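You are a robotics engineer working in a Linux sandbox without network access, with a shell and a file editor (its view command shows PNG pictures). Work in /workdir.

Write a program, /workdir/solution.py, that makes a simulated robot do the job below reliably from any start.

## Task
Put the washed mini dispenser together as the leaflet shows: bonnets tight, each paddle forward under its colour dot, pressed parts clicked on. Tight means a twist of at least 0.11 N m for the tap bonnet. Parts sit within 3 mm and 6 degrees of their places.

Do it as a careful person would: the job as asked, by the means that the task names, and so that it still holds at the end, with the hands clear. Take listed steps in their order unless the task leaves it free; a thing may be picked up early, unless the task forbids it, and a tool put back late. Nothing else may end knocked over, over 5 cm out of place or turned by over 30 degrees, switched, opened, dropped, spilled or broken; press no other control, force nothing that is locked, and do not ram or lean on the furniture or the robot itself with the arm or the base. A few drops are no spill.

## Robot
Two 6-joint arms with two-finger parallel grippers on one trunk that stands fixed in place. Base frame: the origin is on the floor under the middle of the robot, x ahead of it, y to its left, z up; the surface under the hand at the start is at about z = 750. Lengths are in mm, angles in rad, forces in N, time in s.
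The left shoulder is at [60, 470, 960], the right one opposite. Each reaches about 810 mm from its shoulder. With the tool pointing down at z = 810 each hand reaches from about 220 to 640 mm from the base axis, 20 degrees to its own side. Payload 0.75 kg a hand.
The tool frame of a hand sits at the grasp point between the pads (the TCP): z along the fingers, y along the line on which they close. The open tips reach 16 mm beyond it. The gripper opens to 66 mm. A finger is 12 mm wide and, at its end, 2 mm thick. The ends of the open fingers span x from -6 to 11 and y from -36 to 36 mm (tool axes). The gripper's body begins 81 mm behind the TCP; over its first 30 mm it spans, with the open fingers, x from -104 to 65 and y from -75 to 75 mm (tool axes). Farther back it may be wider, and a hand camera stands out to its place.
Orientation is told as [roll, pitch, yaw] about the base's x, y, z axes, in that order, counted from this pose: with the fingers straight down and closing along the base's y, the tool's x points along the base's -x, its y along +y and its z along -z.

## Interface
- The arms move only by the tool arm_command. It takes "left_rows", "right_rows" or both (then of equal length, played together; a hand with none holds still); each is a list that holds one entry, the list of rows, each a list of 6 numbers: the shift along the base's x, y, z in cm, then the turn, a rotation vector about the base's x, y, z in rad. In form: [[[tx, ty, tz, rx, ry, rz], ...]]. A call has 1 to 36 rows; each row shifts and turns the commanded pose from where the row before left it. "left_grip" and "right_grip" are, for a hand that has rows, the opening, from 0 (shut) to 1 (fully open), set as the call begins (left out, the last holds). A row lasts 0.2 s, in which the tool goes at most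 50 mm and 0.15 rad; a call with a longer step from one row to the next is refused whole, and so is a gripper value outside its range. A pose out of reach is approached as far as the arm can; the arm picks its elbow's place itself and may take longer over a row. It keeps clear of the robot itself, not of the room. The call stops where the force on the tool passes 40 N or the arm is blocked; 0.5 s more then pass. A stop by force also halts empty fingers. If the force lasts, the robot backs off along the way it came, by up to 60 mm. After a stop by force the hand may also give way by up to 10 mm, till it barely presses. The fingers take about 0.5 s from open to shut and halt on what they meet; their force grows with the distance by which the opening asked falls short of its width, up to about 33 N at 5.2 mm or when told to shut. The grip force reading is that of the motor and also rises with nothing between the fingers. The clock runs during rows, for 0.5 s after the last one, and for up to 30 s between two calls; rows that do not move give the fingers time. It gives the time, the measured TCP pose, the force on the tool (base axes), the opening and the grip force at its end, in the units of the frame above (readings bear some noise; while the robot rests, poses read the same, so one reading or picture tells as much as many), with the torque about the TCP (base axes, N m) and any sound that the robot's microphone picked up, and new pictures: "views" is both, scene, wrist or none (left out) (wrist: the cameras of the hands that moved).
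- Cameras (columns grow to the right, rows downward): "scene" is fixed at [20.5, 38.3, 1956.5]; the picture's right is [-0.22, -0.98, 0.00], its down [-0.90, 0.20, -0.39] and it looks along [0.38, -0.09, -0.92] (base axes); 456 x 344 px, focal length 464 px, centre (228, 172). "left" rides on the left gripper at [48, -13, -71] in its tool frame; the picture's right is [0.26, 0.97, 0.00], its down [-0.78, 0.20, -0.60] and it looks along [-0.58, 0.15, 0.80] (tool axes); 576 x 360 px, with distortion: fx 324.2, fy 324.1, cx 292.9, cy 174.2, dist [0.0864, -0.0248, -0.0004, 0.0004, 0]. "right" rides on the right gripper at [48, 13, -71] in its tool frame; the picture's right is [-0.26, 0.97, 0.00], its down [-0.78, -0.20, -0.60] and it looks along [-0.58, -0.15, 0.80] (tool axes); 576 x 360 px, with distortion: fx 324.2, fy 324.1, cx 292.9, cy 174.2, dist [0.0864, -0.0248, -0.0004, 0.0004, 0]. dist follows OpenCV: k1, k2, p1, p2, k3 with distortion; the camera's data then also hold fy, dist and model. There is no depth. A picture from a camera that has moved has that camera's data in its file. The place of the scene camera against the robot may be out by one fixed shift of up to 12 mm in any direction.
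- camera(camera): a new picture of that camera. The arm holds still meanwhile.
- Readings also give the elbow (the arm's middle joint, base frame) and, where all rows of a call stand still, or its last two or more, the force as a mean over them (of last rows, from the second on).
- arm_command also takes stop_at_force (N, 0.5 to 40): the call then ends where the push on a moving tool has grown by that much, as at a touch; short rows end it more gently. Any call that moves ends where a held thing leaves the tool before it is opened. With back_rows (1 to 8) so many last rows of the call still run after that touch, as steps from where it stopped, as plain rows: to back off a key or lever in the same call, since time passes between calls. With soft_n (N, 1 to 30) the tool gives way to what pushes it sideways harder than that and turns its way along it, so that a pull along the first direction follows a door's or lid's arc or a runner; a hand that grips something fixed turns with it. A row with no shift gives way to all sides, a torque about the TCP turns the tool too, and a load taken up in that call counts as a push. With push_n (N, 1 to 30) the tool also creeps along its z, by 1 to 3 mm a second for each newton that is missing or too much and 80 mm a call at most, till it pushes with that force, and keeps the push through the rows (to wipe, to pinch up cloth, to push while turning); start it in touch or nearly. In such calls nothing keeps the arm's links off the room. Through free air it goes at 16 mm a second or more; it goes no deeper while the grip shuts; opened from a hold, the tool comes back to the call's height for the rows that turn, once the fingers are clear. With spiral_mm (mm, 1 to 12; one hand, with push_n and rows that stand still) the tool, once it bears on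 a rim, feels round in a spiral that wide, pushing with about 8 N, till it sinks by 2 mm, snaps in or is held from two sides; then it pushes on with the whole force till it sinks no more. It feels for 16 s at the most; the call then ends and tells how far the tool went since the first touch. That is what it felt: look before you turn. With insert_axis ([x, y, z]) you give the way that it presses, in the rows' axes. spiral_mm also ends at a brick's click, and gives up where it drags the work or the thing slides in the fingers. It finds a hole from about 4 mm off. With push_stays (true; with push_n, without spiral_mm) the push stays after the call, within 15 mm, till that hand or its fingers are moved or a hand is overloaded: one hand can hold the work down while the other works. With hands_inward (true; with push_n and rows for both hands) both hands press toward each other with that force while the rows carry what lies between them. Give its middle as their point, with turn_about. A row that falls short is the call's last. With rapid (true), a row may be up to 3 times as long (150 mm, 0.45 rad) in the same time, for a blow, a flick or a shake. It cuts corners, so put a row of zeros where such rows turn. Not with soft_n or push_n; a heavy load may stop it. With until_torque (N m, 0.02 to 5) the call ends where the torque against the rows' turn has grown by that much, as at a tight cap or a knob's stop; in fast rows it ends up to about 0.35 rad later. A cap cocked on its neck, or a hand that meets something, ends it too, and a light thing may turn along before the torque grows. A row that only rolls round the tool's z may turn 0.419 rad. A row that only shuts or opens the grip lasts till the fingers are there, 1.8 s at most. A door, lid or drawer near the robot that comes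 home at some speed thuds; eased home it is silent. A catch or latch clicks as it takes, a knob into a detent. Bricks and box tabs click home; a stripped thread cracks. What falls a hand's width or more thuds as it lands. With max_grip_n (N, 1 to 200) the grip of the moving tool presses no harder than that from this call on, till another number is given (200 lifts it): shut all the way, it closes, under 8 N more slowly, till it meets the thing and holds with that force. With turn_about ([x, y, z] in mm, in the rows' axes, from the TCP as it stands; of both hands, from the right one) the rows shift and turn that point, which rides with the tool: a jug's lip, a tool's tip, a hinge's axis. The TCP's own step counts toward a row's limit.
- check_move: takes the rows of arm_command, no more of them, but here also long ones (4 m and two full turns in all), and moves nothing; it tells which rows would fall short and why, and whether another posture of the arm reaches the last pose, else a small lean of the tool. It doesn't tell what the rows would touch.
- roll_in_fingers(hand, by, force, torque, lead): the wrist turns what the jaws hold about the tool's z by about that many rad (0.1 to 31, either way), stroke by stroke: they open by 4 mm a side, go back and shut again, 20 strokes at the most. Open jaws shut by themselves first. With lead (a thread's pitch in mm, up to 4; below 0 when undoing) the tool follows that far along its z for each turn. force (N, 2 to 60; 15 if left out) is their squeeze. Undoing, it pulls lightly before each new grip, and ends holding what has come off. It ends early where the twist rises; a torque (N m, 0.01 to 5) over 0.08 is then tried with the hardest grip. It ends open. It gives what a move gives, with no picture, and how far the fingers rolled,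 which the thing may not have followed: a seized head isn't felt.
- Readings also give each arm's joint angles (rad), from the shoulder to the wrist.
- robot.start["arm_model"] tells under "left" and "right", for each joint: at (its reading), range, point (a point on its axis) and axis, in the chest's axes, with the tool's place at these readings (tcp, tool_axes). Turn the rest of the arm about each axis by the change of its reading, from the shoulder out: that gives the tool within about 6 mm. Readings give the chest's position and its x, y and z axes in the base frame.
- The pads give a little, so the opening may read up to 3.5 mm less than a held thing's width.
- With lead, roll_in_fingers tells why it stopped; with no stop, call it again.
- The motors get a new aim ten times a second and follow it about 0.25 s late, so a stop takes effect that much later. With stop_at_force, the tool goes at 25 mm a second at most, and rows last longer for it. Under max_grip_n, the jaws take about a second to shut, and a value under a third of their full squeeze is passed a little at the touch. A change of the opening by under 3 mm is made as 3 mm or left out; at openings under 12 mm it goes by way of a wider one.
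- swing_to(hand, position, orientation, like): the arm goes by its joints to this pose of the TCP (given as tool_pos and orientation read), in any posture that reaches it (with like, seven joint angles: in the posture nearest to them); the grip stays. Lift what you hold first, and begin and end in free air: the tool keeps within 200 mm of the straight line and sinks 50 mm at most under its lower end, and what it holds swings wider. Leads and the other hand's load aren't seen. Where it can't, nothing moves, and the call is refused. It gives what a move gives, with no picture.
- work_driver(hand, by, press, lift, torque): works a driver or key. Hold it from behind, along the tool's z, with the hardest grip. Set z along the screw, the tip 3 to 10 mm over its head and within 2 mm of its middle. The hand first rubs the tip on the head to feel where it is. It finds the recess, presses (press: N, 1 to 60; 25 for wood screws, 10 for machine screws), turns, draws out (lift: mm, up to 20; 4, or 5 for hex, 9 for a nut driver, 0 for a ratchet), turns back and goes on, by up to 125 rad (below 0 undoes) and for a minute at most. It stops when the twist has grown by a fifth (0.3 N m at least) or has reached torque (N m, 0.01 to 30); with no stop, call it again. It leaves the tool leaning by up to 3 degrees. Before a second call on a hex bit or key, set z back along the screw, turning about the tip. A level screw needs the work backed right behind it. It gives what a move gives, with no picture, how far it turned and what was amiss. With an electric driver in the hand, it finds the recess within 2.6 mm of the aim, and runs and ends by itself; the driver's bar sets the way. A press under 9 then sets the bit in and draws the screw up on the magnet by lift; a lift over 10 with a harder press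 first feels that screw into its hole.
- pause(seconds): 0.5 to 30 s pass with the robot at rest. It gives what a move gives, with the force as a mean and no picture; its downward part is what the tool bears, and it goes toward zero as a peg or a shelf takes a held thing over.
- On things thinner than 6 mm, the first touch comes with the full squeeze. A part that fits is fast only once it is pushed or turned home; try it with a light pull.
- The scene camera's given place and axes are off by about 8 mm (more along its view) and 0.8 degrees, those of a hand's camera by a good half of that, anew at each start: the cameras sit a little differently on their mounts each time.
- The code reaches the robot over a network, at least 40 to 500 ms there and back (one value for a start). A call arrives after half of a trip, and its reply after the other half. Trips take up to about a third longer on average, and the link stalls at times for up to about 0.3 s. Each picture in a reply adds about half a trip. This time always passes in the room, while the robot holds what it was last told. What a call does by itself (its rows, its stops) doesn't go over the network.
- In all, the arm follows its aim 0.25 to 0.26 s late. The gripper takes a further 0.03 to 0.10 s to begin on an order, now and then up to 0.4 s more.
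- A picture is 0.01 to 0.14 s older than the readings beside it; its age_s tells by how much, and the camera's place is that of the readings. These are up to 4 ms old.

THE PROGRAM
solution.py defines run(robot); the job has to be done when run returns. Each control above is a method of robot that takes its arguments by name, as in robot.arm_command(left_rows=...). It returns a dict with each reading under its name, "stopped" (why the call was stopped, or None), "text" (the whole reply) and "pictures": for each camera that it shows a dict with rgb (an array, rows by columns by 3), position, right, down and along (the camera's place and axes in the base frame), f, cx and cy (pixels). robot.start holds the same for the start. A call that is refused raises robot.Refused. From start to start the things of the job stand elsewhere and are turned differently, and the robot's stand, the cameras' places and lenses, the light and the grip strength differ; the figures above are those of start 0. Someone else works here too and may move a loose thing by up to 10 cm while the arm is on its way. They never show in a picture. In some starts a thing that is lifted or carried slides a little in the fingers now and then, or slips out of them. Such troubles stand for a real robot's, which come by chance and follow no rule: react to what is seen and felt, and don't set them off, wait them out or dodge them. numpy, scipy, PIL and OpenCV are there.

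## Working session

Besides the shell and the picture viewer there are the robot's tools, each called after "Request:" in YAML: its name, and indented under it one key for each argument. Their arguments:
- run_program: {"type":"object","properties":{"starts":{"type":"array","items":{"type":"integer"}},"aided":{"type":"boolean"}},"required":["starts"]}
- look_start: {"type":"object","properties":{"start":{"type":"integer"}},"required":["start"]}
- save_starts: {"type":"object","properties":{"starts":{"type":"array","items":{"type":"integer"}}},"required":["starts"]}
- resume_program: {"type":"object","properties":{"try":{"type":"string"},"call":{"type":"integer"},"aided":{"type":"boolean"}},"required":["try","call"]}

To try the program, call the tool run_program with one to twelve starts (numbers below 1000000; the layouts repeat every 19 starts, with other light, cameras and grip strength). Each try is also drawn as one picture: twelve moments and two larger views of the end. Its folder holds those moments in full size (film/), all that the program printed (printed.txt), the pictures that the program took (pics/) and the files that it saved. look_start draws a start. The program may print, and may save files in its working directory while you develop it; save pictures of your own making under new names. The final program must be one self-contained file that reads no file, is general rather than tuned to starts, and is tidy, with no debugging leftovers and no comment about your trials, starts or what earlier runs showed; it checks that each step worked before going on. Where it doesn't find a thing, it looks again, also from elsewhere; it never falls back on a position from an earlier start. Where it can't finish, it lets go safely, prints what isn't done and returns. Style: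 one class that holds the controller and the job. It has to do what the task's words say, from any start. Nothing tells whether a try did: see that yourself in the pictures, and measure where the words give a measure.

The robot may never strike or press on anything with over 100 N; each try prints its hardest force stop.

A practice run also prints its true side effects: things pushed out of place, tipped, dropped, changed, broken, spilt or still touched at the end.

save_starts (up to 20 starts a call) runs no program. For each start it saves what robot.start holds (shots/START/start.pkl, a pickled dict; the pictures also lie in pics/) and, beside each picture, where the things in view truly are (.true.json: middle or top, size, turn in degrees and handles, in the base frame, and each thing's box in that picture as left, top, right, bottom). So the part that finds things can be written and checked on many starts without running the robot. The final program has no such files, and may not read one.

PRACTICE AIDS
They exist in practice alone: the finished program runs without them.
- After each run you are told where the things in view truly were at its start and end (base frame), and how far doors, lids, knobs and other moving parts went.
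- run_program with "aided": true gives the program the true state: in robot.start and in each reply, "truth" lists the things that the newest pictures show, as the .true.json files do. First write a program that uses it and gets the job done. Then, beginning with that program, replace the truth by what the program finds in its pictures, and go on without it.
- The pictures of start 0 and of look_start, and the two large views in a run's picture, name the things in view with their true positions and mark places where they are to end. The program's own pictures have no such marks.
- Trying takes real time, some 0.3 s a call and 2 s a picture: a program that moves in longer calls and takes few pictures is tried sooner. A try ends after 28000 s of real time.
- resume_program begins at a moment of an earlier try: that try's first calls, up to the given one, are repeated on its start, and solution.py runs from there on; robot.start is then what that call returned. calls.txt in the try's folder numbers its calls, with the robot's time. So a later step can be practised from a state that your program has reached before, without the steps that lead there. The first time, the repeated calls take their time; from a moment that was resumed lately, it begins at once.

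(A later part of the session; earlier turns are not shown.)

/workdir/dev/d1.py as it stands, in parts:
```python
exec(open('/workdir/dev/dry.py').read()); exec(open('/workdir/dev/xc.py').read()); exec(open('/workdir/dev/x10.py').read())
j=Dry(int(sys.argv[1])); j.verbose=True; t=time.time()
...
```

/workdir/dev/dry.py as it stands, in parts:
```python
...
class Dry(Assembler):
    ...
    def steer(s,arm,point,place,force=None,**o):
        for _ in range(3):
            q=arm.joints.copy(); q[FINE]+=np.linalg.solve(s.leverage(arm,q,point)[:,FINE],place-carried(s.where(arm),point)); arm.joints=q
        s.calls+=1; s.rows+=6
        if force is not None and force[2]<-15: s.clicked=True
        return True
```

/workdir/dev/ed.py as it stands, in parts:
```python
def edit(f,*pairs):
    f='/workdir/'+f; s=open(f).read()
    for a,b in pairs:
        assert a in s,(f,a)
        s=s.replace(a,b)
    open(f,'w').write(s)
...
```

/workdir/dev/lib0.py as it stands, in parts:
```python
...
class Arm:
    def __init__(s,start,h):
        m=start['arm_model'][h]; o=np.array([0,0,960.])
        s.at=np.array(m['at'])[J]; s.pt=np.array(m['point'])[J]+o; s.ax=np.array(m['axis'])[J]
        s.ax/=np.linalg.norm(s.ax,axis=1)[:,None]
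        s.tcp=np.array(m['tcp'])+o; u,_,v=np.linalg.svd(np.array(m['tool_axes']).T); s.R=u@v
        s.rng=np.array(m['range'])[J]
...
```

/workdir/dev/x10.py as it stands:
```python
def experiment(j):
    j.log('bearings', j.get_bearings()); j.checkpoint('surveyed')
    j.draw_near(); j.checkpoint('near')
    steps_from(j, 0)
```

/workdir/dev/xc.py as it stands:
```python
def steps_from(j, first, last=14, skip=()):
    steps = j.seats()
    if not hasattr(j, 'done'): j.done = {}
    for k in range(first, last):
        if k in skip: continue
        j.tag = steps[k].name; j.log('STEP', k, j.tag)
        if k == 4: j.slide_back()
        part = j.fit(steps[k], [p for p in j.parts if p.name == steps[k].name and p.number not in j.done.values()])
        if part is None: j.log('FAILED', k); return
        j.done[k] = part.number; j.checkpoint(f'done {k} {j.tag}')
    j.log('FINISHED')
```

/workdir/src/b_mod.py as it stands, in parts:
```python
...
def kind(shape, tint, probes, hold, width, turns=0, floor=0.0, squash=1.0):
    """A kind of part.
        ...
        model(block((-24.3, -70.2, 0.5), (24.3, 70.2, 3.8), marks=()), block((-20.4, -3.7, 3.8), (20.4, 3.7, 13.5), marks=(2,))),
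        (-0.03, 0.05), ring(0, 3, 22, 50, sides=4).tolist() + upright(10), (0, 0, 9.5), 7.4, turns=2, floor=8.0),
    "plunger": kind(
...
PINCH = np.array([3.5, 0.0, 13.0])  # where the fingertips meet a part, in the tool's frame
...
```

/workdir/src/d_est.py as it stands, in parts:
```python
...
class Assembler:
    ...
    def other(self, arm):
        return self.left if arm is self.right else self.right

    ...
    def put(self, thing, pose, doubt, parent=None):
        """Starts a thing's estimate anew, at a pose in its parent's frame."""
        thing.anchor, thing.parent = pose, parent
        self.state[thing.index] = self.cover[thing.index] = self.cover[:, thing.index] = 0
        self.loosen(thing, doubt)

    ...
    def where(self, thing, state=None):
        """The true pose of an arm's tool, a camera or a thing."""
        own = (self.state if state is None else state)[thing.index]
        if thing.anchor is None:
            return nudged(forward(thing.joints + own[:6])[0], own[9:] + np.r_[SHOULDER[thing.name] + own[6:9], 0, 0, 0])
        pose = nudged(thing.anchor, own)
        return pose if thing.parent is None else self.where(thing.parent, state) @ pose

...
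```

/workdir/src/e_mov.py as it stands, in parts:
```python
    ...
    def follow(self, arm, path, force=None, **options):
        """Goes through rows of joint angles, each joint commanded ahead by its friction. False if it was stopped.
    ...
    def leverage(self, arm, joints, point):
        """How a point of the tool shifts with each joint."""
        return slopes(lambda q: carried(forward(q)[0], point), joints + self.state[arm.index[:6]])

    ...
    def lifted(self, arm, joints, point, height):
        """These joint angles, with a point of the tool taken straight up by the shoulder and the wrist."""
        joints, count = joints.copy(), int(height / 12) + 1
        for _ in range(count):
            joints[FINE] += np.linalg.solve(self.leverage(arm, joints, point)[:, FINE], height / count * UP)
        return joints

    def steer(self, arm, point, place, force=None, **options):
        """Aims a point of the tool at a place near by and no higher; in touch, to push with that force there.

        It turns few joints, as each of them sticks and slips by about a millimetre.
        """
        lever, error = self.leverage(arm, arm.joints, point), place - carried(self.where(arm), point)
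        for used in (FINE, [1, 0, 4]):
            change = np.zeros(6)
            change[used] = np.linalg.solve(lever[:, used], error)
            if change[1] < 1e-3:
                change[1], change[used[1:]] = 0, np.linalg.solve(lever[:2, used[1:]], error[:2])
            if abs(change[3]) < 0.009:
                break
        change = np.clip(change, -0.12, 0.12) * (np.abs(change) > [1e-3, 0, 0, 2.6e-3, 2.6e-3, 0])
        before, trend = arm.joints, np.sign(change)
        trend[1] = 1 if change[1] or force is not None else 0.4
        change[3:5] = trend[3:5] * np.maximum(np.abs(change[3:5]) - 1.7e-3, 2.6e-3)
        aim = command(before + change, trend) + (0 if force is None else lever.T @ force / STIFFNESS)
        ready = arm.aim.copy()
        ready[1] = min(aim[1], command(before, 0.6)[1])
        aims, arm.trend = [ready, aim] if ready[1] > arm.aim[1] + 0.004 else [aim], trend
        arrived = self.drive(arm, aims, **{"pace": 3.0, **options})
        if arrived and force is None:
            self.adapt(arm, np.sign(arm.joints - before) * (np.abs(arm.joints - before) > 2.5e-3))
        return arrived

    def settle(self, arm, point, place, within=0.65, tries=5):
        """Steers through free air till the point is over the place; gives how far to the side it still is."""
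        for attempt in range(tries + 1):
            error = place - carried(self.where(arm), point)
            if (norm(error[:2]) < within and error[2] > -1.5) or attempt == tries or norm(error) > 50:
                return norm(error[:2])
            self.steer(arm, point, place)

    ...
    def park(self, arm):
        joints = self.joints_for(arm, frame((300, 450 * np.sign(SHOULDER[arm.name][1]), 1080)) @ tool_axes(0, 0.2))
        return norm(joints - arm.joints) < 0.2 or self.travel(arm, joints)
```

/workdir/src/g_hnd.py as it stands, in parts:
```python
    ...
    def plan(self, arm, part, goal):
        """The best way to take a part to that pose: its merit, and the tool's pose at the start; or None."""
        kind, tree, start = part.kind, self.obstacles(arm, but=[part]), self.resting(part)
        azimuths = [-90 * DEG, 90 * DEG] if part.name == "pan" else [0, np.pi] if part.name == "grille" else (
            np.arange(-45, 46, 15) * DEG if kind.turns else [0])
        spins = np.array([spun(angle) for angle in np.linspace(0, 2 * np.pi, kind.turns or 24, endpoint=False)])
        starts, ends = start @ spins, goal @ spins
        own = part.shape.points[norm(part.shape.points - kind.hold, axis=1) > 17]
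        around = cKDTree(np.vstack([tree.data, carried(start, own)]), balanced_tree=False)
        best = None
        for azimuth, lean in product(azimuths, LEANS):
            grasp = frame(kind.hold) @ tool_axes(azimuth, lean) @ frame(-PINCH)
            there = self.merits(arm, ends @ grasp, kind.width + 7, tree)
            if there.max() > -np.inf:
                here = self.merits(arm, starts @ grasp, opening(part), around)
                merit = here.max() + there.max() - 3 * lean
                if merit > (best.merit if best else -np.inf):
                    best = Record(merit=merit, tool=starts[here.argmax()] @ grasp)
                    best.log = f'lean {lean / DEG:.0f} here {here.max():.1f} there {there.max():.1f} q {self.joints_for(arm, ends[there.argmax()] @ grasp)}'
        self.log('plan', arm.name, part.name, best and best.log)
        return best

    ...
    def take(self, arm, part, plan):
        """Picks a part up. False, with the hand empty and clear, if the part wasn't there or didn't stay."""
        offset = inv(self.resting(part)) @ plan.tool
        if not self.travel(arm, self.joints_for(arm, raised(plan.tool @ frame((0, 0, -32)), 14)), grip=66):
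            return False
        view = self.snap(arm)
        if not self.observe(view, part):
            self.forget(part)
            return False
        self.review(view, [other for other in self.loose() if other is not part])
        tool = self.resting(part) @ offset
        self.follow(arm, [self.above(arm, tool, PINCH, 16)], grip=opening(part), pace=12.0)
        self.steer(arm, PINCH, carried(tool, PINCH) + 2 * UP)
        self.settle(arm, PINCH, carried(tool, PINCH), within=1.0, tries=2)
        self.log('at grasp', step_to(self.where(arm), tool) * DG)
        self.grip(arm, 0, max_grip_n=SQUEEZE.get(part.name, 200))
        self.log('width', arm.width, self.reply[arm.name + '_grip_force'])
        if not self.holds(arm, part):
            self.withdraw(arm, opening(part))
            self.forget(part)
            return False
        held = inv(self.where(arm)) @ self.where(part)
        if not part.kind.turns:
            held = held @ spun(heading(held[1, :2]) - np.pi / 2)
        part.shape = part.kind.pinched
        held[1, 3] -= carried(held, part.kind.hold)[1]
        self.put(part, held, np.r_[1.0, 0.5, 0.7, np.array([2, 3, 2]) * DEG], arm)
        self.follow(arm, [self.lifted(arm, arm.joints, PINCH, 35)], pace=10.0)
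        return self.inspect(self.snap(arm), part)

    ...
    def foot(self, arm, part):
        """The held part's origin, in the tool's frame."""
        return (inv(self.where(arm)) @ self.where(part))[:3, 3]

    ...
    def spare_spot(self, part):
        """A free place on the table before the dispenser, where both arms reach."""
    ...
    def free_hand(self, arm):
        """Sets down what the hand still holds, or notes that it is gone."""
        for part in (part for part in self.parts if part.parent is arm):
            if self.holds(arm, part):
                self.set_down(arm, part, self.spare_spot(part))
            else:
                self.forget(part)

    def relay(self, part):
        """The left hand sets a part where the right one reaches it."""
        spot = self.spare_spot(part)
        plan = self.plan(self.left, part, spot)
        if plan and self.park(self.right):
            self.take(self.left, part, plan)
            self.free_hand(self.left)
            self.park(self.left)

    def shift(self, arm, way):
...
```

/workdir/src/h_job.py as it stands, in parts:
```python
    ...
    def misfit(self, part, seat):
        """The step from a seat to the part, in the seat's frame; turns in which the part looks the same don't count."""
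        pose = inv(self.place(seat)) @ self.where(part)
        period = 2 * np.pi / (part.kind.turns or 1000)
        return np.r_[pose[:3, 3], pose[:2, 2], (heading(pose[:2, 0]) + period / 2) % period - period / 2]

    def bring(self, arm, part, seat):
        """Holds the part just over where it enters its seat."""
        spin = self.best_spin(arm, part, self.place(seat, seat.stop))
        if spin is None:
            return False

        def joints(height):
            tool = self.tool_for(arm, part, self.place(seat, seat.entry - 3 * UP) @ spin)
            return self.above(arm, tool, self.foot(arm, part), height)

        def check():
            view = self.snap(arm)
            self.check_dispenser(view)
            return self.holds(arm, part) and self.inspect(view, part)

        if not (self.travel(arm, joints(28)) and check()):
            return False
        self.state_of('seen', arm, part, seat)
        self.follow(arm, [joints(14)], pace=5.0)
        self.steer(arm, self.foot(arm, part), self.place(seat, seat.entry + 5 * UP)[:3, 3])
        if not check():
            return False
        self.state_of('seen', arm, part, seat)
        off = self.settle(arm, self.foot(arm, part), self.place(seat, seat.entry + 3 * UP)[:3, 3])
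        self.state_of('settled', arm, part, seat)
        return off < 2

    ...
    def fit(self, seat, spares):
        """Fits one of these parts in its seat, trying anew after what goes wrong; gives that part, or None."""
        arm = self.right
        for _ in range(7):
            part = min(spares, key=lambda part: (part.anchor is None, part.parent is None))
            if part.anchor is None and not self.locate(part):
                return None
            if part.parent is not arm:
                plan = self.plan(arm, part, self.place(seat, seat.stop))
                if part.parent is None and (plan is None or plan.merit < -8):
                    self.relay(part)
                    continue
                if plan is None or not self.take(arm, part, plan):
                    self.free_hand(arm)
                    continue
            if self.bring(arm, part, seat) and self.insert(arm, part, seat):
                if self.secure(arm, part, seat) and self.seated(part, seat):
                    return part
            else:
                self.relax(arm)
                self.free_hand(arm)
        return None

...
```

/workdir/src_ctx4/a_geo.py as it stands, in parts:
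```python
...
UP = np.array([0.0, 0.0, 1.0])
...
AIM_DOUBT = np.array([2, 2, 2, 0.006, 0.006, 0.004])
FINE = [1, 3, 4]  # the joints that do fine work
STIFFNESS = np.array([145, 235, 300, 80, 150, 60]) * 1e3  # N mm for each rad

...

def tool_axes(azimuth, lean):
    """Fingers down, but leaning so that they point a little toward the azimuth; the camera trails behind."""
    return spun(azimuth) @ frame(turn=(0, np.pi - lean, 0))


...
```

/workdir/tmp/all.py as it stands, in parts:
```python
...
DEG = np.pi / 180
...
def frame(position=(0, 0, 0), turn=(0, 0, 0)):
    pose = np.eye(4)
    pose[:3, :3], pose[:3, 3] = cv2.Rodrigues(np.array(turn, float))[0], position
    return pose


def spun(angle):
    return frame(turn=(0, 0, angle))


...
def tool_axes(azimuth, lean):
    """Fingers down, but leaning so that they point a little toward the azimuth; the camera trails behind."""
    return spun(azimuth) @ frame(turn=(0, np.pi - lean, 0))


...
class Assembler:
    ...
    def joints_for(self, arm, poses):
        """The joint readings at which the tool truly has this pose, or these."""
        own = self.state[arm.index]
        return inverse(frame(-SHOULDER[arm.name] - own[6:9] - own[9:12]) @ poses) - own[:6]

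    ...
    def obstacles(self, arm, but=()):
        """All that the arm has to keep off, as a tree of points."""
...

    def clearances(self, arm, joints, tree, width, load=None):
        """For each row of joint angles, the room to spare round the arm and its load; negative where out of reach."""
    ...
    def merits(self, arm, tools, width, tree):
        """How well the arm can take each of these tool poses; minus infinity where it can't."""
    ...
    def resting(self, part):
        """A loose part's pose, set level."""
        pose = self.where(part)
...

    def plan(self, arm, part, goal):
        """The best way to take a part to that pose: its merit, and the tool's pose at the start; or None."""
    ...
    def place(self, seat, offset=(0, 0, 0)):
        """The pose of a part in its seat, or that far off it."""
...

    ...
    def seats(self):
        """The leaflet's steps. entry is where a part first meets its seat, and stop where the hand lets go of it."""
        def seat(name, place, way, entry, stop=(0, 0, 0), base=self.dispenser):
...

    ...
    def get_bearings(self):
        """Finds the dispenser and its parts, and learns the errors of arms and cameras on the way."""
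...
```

```bash
cd /workdir && cat > dev/d2.py <<'E'
exec(open('/workdir/dev/dry.py').read())
for n in (0,3,6,15):
    j=Dry(n); j.get_bearings(); R=j.right; part=j.parts[4]; seat=j.seats()[4]; tree=j.obstacles(R,but=[part]); kind=part.kind
    print('start',n)
    for az in (-90,90):
      for lean in (0,15,30,38,45,52):
        grasp=frame(kind.hold)@tool_axes(az*DEG,lean*DEG)@frame(-PINCH); sp=np.array([spun(0),spun(np.pi)])
        here=j.merits(R,j.resting(part)@sp@grasp,24,tree)
        out=[]
        for off in (0,-26,-34,-45):
            t=j.place(seat,(off,0,0))@spun(np.pi)@grasp; q=j.joints_for(R,t)
            out.append(f"{j.clearances(R,q[None],tree,10)[0]:6.1f}")
        if az==-90: print(az,lean,here,*out,q)
    part=j.parts[5]; j.put(j.parts[4],seat.pose,np.ones(6),j.dispenser); j.verbose=True; j.plan(R,part,j.place(j.seats()[5]))
E
python3 dev/d2.py
```

```text
start 0
-90 0 [2.79 3.03]   -3.5    6.7    7.0    7.0 [ 0.94  0.66  1.54  0.    0.95 -0.63]
-90 15 [2.21 2.49]   -3.2   -3.1   -2.9   -3.7 [ 0.87  0.56  1.75  0.28  0.65 -0.92]
-90 30 [0.91 1.98]   -3.6   -2.5   -2.6   -3.6 [ 0.78  0.52  1.93  0.9   0.47 -1.56]
-90 38 [0.08 1.76]   -3.7   -3.5   -2.9   -3.7 [ 0.73  0.53  2.    1.32  0.49 -2.01]
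-90 45 [-inf -inf]   -3.2    5.2    3.6    4.2 [ 0.69  0.55  2.05  1.61  0.58 -2.33]
-90 52 [-inf -inf]   -2.8    9.7   12.2   12.2 [ 0.65  0.59  2.08  1.81  0.7  -2.55]
    plan right grille None
start 3
-90 0 [2.65 3.19]   -3.5    6.7    7.0    7.0 [ 1.1   0.86  1.13  0.    1.15 -0.4 ]
-90 15 [2.27 2.6 ]   -3.2   -3.1   -2.9   -3.7 [ 1.06  0.71  1.45  0.16  0.75 -0.55]
-90 30 [-inf 1.94]   -3.6   -2.5   -2.6   -3.6 [ 1.01  0.63  1.69  0.63  0.42 -1.02]
-90 38 [-inf 1.62]   -3.7   -3.5   -2.9   -3.7 [ 0.98  0.62  1.8   1.2   0.34 -1.6 ]
-90 45 [-inf -inf]   -3.2    5.2    3.6    4.2 [ 0.95  0.63  1.87  1.73  0.38 -2.15]
-90 52 [-inf -inf]   -2.8    9.7   12.2   12.2 [ 0.93  0.66  1.92  2.07  0.51 -2.51]
    plan right grille lean 34 here -7.4 there 2.2 q [ 1.17  0.84  1.26 -0.7   0.96  1.64]
start 6
-90 0 [-inf -inf]  -99.0    6.7    7.0    7.0 [ 0.85  1.02  0.83  0.    1.3  -0.72]
-90 15 [ -inf -1.17]   -3.2   -3.1   -2.9   -3.7 [ 0.79  0.85  1.17  0.23  0.94 -0.9 ]
-90 30 [ -inf -1.16]   -3.6   -2.5   -2.6   -3.6 [ 0.71  0.78  1.4   0.63  0.7  -1.29]
-90 38 [-inf -inf]   -3.7   -3.5   -2.9   -3.7 [ 0.67  0.77  1.49  0.92  0.65 -1.59]
-90 45 [-inf -inf]   -3.2    5.2    3.6    4.2 [ 0.64  0.78  1.55  1.19  0.66 -1.86]
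-90 52 [-inf -inf]   -2.8    9.7   12.2   12.2 [ 0.61  0.8   1.59  1.43  0.71 -2.11]
    plan right grille None
start 15
-90 0 [2.85 2.96]   -3.5    6.7    7.0    7.0 [ 0.89  0.43  1.96  0.    0.75 -0.77]
-90 15 [2.37 2.37]   -3.2   -3.1   -2.9   -3.7 [ 0.78  0.37  2.12  0.41  0.52 -1.22]
-90 30 [1.98 1.87]   -3.6   -2.5   -2.6   -3.6 [ 0.65  0.37  2.24  1.11  0.49 -2.  ]
-90 38 [1.82 -inf]   -3.7   -3.5   -2.9   -3.7 [ 0.58  0.4   2.29  1.42  0.58 -2.36]
-90 45 [-inf -inf]   -3.2    5.2    3.6    4.2 [ 0.52  0.44  2.32  1.59  0.7  -2.59]
-90 52 [-inf -inf]   -2.8    9.7   12.2   12.2 [ 0.47  0.5   2.33  1.7   0.83 -2.75]
    plan right grille None
```

```bash
cd /workdir && cat > dev/d2.py <<'E'
exec(open('/workdir/dev/dry.py').read())
for n in range(19):
    j=Dry(n); j.put(j.dispenser,j.__dict__['D'],np.ones(6)); R=j.right; part=j.parts[5]; S=j.seats(); j.put(j.parts[4],S[4].pose,np.ones(6),j.dispenser); tree=j.obstacles(R,but=[part])
    out=[]
    for lean in (25,28):
        grasp=frame((-14,0,9.5))@tool_axes(0,lean*DEG)@frame(-PINCH)
        q=j.joints_for(R,j.place(S[5])@grasp); p=j.joints_for(R,j.seen[part.number]@grasp)
        out+=[f"{j.clearances(R,q[None],tree,14)[0]:5.1f}",q[2:],p[2:]]
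    print(n,*out, j.joints_for(R,j.seen[j.parts[4].number]@spun(np.pi)@frame((27.5,0,15))@tool_axes(-np.pi/2,0)@frame(-PINCH))[2:3])
print([ (k['range']) for k in j.robot.start['arm_model']['right']['joints']] if 'joints' in j.robot.start['arm_model']['right'] else j.robot.start['arm_model']['right'])
E
python3 dev/d2.py
```

```text
0  -1.8 [ 1.64 -0.56  0.72  1.39] [ 2.2  -0.6   0.2   0.83]   5.3 [ 1.66 -0.66  0.7   1.49] [ 2.24 -1.01  0.15  1.25] [1.49]
1  -1.8 [ 1.72 -0.53  0.57  1.11] [ 2.01 -0.25  0.25  0.38]   5.3 [ 1.75 -0.65  0.53  1.24] [ 2.05 -0.42  0.18  0.55] [1.19]
2  -1.8 [ 1.21 -0.49  0.98  1.43] [ 2.15 -0.82  0.37  1.41]   5.3 [ 1.23 -0.56  0.96  1.49] [ 2.19 -1.03  0.36  1.64] [1.53]
3  -1.8 [ 1.23 -0.49  0.99  1.47] [ 2.21 -0.86  0.32  1.4 ]   5.3 [ 1.25 -0.57  0.98  1.54] [ 2.24 -1.11  0.31  1.66] [1.58]
4  -1.8 [ 1.69 -0.55  0.62  1.21] [ 1.99 -0.14  0.26  0.22]   5.3 [ 1.73 -0.67  0.59  1.33] [ 2.03 -0.24  0.17  0.32] [1.16]
5  -1.8 [ 2.04 -0.71  0.5   1.43] [ 2.42 -0.9   0.07  1.02]   5.3 [ 2.06 -0.86  0.48  1.58] [ 2.46 -2.18  0.08  2.31] [1.77]
6  -1.8 [ 1.02 -0.42  0.95  1.09] [ 1.7  -0.26  0.42  0.47]   5.3 [ 1.08 -0.49  0.9   1.16] [ 1.74 -0.36  0.35  0.57] [0.46]
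7  -1.8 [ 1.62 -0.57  0.75  1.44] [ 2.28 -0.93  0.26  1.39]   5.3 [ 1.65 -0.66  0.73  1.53] [ 2.31 -1.24  0.26  1.72] [1.65]
8  -1.8 [ 0.92 -0.43  1.04  1.19] [ 1.85 -0.5   0.41  0.89]   5.3 [ 0.97 -0.5   1.    1.25] [ 1.89 -0.67  0.36  1.07] [0.99]
9  -1.8 [ 1.74 -0.61  0.71  1.51] [ 2.32 -0.87  0.16  1.14]   5.3 [ 1.77 -0.7   0.7   1.61] [ 2.36 -1.44  0.14  1.71] [1.66]
10  -1.8 [ 1.38 -0.51  0.86  1.38] [ 2.21 -0.86  0.32  1.38]   5.3 [ 1.4  -0.59  0.84  1.46] [ 2.24 -1.11  0.3   1.65] [1.58]
11  -1.8 [ 1.76 -0.61  0.71  1.53] [ 2.33 -0.95  0.19  1.28]   5.3 [ 1.78 -0.71  0.7   1.63] [ 2.37 -1.41  0.18  1.75] [1.68]
12  -1.8 [ 1.07 -0.43  0.94  1.14] [ 1.85 -0.5   0.41  0.89]   5.3 [ 1.11 -0.51  0.9   1.21] [ 1.89 -0.67  0.36  1.07] [0.99]
13  -1.8 [ 1.83 -0.63  0.63  1.43] [ 2.23 -0.33  0.14  0.43]   5.3 [ 1.85 -0.74  0.61  1.55] [ 2.27 -0.84  0.07  0.94] [1.52]
14  -1.8 [ 1.48 -0.51  0.75  1.24] [ 1.94 -0.42  0.32  0.69]   5.3 [ 1.52 -0.6   0.72  1.34] [ 1.98 -0.62  0.26  0.89] [1.1]
15  -1.8 [ 2.05 -0.73  0.5   1.46] [ 2.39 -0.77  0.08  0.89]   5.3 [ 2.08 -0.87  0.49  1.62] [ 2.43 -2.01  0.07  2.13] [1.73]
16  -1.8 [ 1.54 -0.55  0.82  1.49] [ 2.27 -0.91  0.26  1.36]   5.3 [ 1.56 -0.63  0.81  1.57] [ 2.3  -1.23  0.25  1.69] [1.64]
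17  -1.8 [ 1.3  -0.5   0.92  1.4 ] [ 2.16 -0.82  0.37  1.41]   5.3 [ 1.33 -0.58  0.9   1.47] [ 2.19 -1.04  0.35  1.64] [1.54]
18  -1.8 [ 1.41 -0.51  0.84  1.36] [ 2.18 -0.57  0.2   0.79]   5.3 [ 1.44 -0.6   0.82  1.44] [ 2.22 -0.96  0.15  1.19] [1.46]
{'at': [0.54611, -0.14382, 0.0, 1.43117, 0.00035, 1.86262, 0.54454], 'range': [[-3.05433, 3.05433], [-1.81514, 1.22173], [0.0, 0.0], [0.03491, 3.10669], [-3.05433, 3.05433], [-1.8326, 2.19911], [-3.05433, 3.05433]], 'point': [[60.0, -470.0, -48.1], [60.0, -470.0, 0.0], [60.0, -470.0, 0.0], [73.6, -461.7, 305.4], [237.7, -362.0, 361.4], [319.7, -312.1, 389.4], [319.0, -312.6, 284.6]], 'axis': [[0.0, 0.0, 1.0], [-0.5194, 0.8546, 0.0], [0.0, 0.0, 0.0], [-0.5194, 0.8546, 0.0], [0.8204, 0.4986, 0.2798], [-0.5194, 0.8545, 0.0003], [-0.0072, -0.0041, -1.0]], 'slides': [False, False, False, False, False, False, False], 'tcp': [318.4, -313.0, 189.6], 'tool_axes': [[-1.0, -0.0007, 0.0064], [-0.0008, 1.0, -0.0041], [-0.0064, -0.0041, -1.0]]}
```

```bash
cd /workdir && python3 - <<'E'
exec(open('dev/ed.py').read())
edit('src/a_geo.py',('FINE = [1, 3, 4]  # the joints that do fine work\n',''),
('def tool_axes(','''def fine_joints(joints):
    """The three joints, the shoulder's first, that shift the tool by a few centimetres most evenly."""
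    return [1, 0, 4 if abs(joints[3]) < 1.1 else 3]


def tool_axes('''))
edit('src/e_mov.py',('''        joints, count = joints.copy(), int(height / 12) + 1
        for _ in range(count):
            joints[FINE] += np.linalg.solve(self.leverage(arm, joints, point)[:, FINE], height / count * UP)
''','''        joints, count, used = joints.copy(), int(height / 12) + 1, fine_joints(joints)
        for _ in range(count):
            joints[used] += np.linalg.solve(self.leverage(arm, joints, point)[:, used], height / count * UP)
'''),('for used in (FINE, [1, 0, 4]):','for used in ([1, 3, 4], fine_joints(arm.joints)):'))
edit('dev/dry.py',('q=arm.joints.copy(); q[FINE]','q=arm.joints.copy(); FINE=fine_joints(q); q[FINE]'))
edit('src/b_mod.py',('(0, 0, 9.5), 7.4, turns=2','(-14, 0, 9.5), 7.4, turns=2'))
edit('src/g_hnd.py',('''[0, np.pi] if part.name == "grille" else (
            np.arange(-45, 46, 15) * DEG if kind.turns else [0])''','''np.arange(-60, 61, 20) * DEG if kind.turns == 1 else [0]'''),
('tool=starts[here.argmax()] @ grasp)','tool=starts[here.argmax()] @ grasp, spin=spins[here.argmax()])'),
('''        held = inv(self.where(arm)) @ self.where(part)
        if not''','''        held = inv(self.where(arm)) @ self.where(part) @ plan.spin
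        if not'''),
('''        """The left hand sets a part where the right one reaches it."""
        spot = self.spare_spot(part)
        plan = self.plan(self.left, part, spot)
        if plan and self.park(self.right):
            self.take(self.left, part, plan)
            self.free_hand(self.left)
            self.park(self.left)
''','''        """Sets a part down where the right hand can take it well."""
        spot = self.spare_spot(part)
        arm, plan = max(((arm, self.plan(arm, part, spot)) for arm in (self.left, self.right)),
                        key=lambda choice: choice[1].merit if choice[1] else -np.inf)
        if plan and self.park(self.other(arm)):
            self.take(arm, part, plan)
            self.free_hand(arm)
            self.park(self.left)
'''))
edit('src/h_job.py',('''        off = self.settle(arm, self.foot(arm, part), self.place(seat, seat.entry + 3 * UP)[:3, 3])
''','''        twist = self.misfit(part, seat)[5] / self.where(arm)[2, 2]
        if abs(twist) > 0.5 * DEG:
            self.follow(arm, [arm.joints - twist * np.eye(6)[5]], pace=3.0)
        off = self.settle(arm, self.foot(arm, part), self.place(seat, seat.entry + 3 * UP)[:3, 3])
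'''),("plan.merit < -8","plan.merit < -5"))
E
cat > dev/d1.py <<'E'
exec(open('/workdir/dev/dry.py').read()); exec(open('/workdir/dev/xc.py').read()); exec(open('/workdir/dev/x10.py').read())
for n in sys.argv[1:]:
    j=Dry(int(n)); j.verbose=True; t=time.time(); print('=== start',n)
    experiment(j); print('total',j.calls,j.rows,time.time()-t)
E
(python3 dev/d1.py 6 > tmp/d6.txt & python3 dev/d1.py 15 > tmp/d15.txt; wait);  cat tmp/d6.txt tmp/d15.txt| grep -v "width\|at grasp\|route [0-9]\|bonnet \[\|misfit\|let go\|left.*None" | cut -c1-150 | sed -n '/STEP 4/,/total/p'
```

```text
    STEP 4 pan
    displaced [68.75 28.64  0.  ]
    tool merit 5.867160852994403 [ 0.75  0.37  1.56  0.    0.84 -0.  ] 21.0
    displaced [23.08  9.62  0.  ]
    plan right pan None
    plan right pan lean 15 here -1.2 there 3.2 q [ 0.91  0.77  1.36  0.22  0.82 -0.8 ]
    spin merit 3.2189719633053997
    plan right pan lean 0 here 3.2 there 2.1 q [ 0.85  0.97  0.93  0.    1.25 -0.72]
    spin merit 2.100578336801824
    tool merit 4.722891048283576 [ 0.92  0.84  1.23 -0.37  0.87  1.1 ] 21.0
    STEP 5 grille
    plan right grille lean 28 here -5.3 there 2.6 q [ 0.92  0.83  1.23 -0.53  0.84  1.23]
    spin merit 2.6092073911292664
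    STEP 6 plunger
    plan right plunger lean 34 here 1.9 there 3.9 q [ 0.84  0.61  1.12 -0.04  0.82  0.08]
    spin merit 3.916483360963809
    STEP 7 plunger
    plan right plunger lean 15 here 3.3 there 3.7 q [ 0.71  0.58  1.07  0.02  1.23 -0.08]
    spin merit 3.7501733850002426
    STEP 8 spring
    plan right spring lean 34 here 1.7 there 3.9 q [ 0.84  0.61  1.13 -0.05  0.8   0.08]
    spin merit 3.915094924489539
    STEP 9 spring
    plan right spring lean 15 here 3.6 there 3.8 q [ 0.71  0.59  1.09  0.02  1.21 -0.08]
    spin merit 3.8931028664249827
    STEP 10 bonnet
    plan right bonnet lean 34 here 1.7 there 3.9 q [ 0.84  0.62  1.14 -0.05  0.79  0.08]
    spin merit 3.9143522844826037
    strokes [-56.  24.] [-1.22  0.27  1.36  2.23  2.95  3.52  3.79  3.92  3.63  3.22  2.56  -inf  -inf  -inf  -inf]
    STEP 11 bonnet
    plan right bonnet lean 15 here 2.7 there 3.9 q [ 0.71  0.59  1.1   0.02  1.2  -0.08]
    spin merit 3.9649647904179623
    strokes [-56.  40.] [ 1.37  1.89  2.35  2.76  3.11  3.41  3.66  3.85  3.72  2.54  0.34 -0.95 -1.3   -inf  -inf]
    STEP 12 red paddle
    plan right red paddle None
    plan right red paddle lean 25 here -2.1 there 1.6 q [ 1.06  0.94  1.07 -0.48  1.11  1.62]
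    spin merit 1.5871483206737742
    plan right red paddle lean 25 here 1.4 there -0.0 q [ 0.91  0.81  0.67 -0.23  1.29  0.58]
    spin merit -0.04717308247620278
    STEP 13 blue paddle
    plan right blue paddle lean 8 here 2.9 there 1.2 q [ 0.74  0.72  0.8  -0.05  1.5   0.39]
    spin merit 1.2432573653986387
    FINISHED
total 548 5199 62.2431321144104
    STEP 4 pan
    displaced [0. 0. 0.]
    displaced [0. 0. 0.]
    plan right pan lean 0 here 3.0 there 3.4 q [ 0.86  0.46  1.9   0.    0.77 -0.8 ]
    spin merit 3.4381462378693204
    tool merit 1.506013073203825 [ 0.96  0.42  2.06 -0.62  0.52  1.46] 21.0
    STEP 5 grille
    plan right grille None
    plan right grille lean 0 here 1.6 there 3.3 q [ 1.11  0.58  1.73 -0.    0.83  1.02]
    spin merit 3.284613420714793
    plan right grille lean 28 here -3.0 there -1.1 q [ 0.96  0.4   2.08 -0.87  0.49  1.62]
    plan right grille lean 0 here 1.4 there 3.3 q [ 1.11  0.58  1.73 -0.    0.83  1.02]
    spin merit 3.2846134207147974
    plan right grille lean 28 here -3.0 there -1.1 q [ 0.96  0.4   2.08 -0.87  0.49  1.62]
    plan right grille lean 0 here 1.4 there 3.3 q [ 1.11  0.58  1.73 -0.    0.83  1.02]
    spin merit 3.284613420714797
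    plan right grille lean 28 here -3.0 there -1.1 q [ 0.96  0.4   2.08 -0.87  0.49  1.62]
    plan right grille lean 0 here 1.4 there 3.3 q [ 1.11  0.58  1.73 -0.    0.83  1.02]
    spin merit 3.2846134207147974
    plan right grille lean 28 here -3.0 there -1.1 q [ 0.96  0.4   2.08 -0.87  0.49  1.62]
    plan right grille lean 0 here 1.4 there 3.3 q [ 1.11  0.58  1.73 -0.    0.83  1.02]
    spin merit 3.284613420714797
    plan right grille lean 28 here -3.0 there -1.1 q [ 0.96  0.4   2.08 -0.87  0.49  1.62]
    plan right grille lean 0 here 1.4 there 3.3 q [ 1.11  0.58  1.73 -0.    0.83  1.02]
    spin merit 3.2846134207147966
    plan right grille lean 28 here -3.0 there -1.1 q [ 0.96  0.4   2.08 -0.87  0.49  1.62]
    plan right grille lean 0 here 1.4 there 3.3 q [ 1.11  0.58  1.73 -0.    0.83  1.02]
    spin merit 3.2846134207147974
    FAILED 5
total 301 2081 49.50526189804077
```

```bash
cd /workdir && ls -la . src dev && wc -l src/*.py
```

```text
.:
total 116
drwxr-xr-x 11 agent agent  4096 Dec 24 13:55 .
drwxr-xr-x 22 root  root   4096 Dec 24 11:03 ..
drwxr-xr-x  2 agent agent  4096 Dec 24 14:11 dev
drwxr-xr-x  2 agent agent  4096 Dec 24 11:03 pics
drwxr-xr-x 26 agent agent  4096 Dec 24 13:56 runs
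drwxr-xr-x 21 agent agent  4096 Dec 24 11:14 shots
-rw-r--r--  1 agent agent 67791 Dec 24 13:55 solution.py
drwxr-xr-x  2 agent agent  4096 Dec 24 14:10 src
drwxr-xr-x  2 agent agent  4096 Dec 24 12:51 src_ctx3
drwxr-xr-x  2 agent agent  4096 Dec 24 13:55 src_ctx4
drwxr-xr-x  3 agent agent  4096 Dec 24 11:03 start0
drwxr-xr-x  2 agent agent  4096 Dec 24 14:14 tmp

dev:
total 76640
drwxr-xr-x  2 agent agent     4096 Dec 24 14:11 .
drwxr-xr-x 11 agent agent     4096 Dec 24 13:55 ..
-rw-r--r--  1 agent agent     5932 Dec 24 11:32 ba.py
-rw-r--r--  1 agent agent 36583708 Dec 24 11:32 ba0.pkl
-rw-r--r--  1 agent agent 36591896 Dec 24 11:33 ba11.pkl
-rw-r--r--  1 agent agent     1937 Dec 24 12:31 c1.py
-rw-r--r--  1 agent agent    23948 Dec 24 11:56 cal0.pkl
-rw-r--r--  1 agent agent      962 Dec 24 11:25 crop.py
-rw-r--r--  1 agent agent      281 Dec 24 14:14 d1.py
-rw-r--r--  1 agent agent      817 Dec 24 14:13 d2.py
-rw-r--r--  1 agent agent     4433 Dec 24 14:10 devkit.py
-rw-r--r--  1 agent agent     3738 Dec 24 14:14 dry.py
-rw-r--r--  1 agent agent      306 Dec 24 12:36 ed.py
-rw-r--r--  1 agent agent     3205 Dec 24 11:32 edge.py
-rw-r--r--  1 agent agent     4069 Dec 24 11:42 fing.py
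-rw-r--r--  1 agent agent     2655 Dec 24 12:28 g5.pkl
-rw-r--r--  1 agent agent     1317 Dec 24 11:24 geo.py
-rw-r--r--  1 agent agent      530 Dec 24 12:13 k1.py
-rw-r--r--  1 agent agent      657 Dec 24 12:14 k2.py
-rw-r--r--  1 agent agent      613 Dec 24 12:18 k3.py
-rw-r--r--  1 agent agent      927 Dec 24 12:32 k4.py
-rw-r--r--  1 agent agent      601 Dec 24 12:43 k5.py
-rw-r--r--  1 agent agent      801 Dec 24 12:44 k6.py
-rw-r--r--  1 agent agent     1895 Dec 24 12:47 k7.py
-rw-r--r--  1 agent agent      600 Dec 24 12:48 k8.py
-rw-r--r--  1 agent agent     1070 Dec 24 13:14 k9.py
-rw-r--r--  1 agent agent     1026 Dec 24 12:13 lag.py
-rw-r--r--  1 agent agent     4381 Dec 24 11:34 lib0.py
-rw-r--r--  1 agent agent     1830 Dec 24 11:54 load.py
-rw-r--r--  1 agent agent     1262 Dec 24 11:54 m1.py
-rw-r--r--  1 agent agent     4595 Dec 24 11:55 m2.py
-rw-r--r--  1 agent agent      970 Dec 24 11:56 m3.py
-rw-r--r--  1 agent agent      660 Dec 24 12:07 m4.py
-rw-r--r--  1 agent agent     9542 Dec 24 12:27 m5.py
-rwxr-xr-x  1 agent agent      122 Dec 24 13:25 mk.sh
-rw-r--r--  1 agent agent      599 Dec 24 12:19 s1.py
-rw-r--r--  1 agent agent      926 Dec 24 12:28 s2.py
-rw-r--r--  1 agent agent      982 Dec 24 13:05 s3.py
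-rw-r--r--  1 agent agent    11323 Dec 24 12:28 s5.pkl
-rw-r--r--  1 agent agent      957 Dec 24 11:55 sfit.py
-rw-r--r--  1 agent agent     1077 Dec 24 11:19 sheet.py
-rw-r--r--  1 agent agent      750 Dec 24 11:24 t1.py
-rw-r--r--  1 agent agent     1158 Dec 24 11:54 t10.py
-rw-r--r--  1 agent agent      909 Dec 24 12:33 t11.py
-rw-r--r--  1 agent agent      737 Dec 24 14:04 t12.py
-rw-r--r--  1 agent agent      736 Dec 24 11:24 t2.py
-rw-r--r--  1 agent agent     1858 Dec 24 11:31 t3.py
-rw-r--r--  1 agent agent      702 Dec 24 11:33 t4.py
-rw-r--r--  1 agent agent     1001 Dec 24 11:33 t5.py
-rw-r--r--  1 agent agent     2459 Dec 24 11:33 t6.py
-rw-r--r--  1 agent agent     1738 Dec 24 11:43 t7.py
-rw-r--r--  1 agent agent     1318 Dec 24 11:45 t8.py
-rw-r--r--  1 agent agent     1080 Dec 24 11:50 t9.py
-rw-r--r--  1 agent agent      498 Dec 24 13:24 tr.py
-rwxr-xr-x  1 agent agent      202 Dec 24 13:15 v.sh
-rw-r--r--  1 agent agent  4981790 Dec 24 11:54 v4.pkl
-rw-r--r--  1 agent agent     3511 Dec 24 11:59 x1.py
-rw-r--r--  1 agent agent      147 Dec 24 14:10 x10.py
-rw-r--r--  1 agent agent     2743 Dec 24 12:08 x2.py
-rw-r--r--  1 agent agent      681 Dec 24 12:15 x3.py
-rw-r--r--  1 agent agent     2451 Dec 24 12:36 x4.py
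-rw-r--r--  1 agent agent     2990 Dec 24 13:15 x5.py
-rw-r--r--  1 agent agent      481 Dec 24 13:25 x6.py
-rw-r--r--  1 agent agent      968 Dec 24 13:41 x7.py
-rw-r--r--  1 agent agent      663 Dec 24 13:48 x8.py
-rw-r--r--  1 agent agent      639 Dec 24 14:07 x9.py
-rw-r--r--  1 agent agent      519 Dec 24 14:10 xc.py

src:
total 100
drwxr-xr-x  2 agent agent  4096 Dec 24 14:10 .
drwxr-xr-x 11 agent agent  4096 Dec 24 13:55 ..
-rw-r--r--  1 agent agent  7835 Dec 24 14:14 a_geo.py
-rw-r--r--  1 agent agent  9463 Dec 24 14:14 b_mod.py
-rw-r--r--  1 agent agent  8082 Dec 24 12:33 c_vis.py
-rw-r--r--  1 agent agent  7472 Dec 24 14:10 d_est.py
-rw-r--r--  1 agent agent 13306 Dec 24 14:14 e_mov.py
-rw-r--r--  1 agent agent  9318 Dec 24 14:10 f_fnd.py
-rw-r--r--  1 agent agent 10410 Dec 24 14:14 g_hnd.py
-rw-r--r--  1 agent agent 12544 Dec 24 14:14 h_job.py
  175 src/a_geo.py
  160 src/b_mod.py
  146 src/c_vis.py
  152 src/d_est.py
  233 src/e_mov.py
  158 src/f_fnd.py
  189 src/g_hnd.py
  233 src/h_job.py
 1446 total
```

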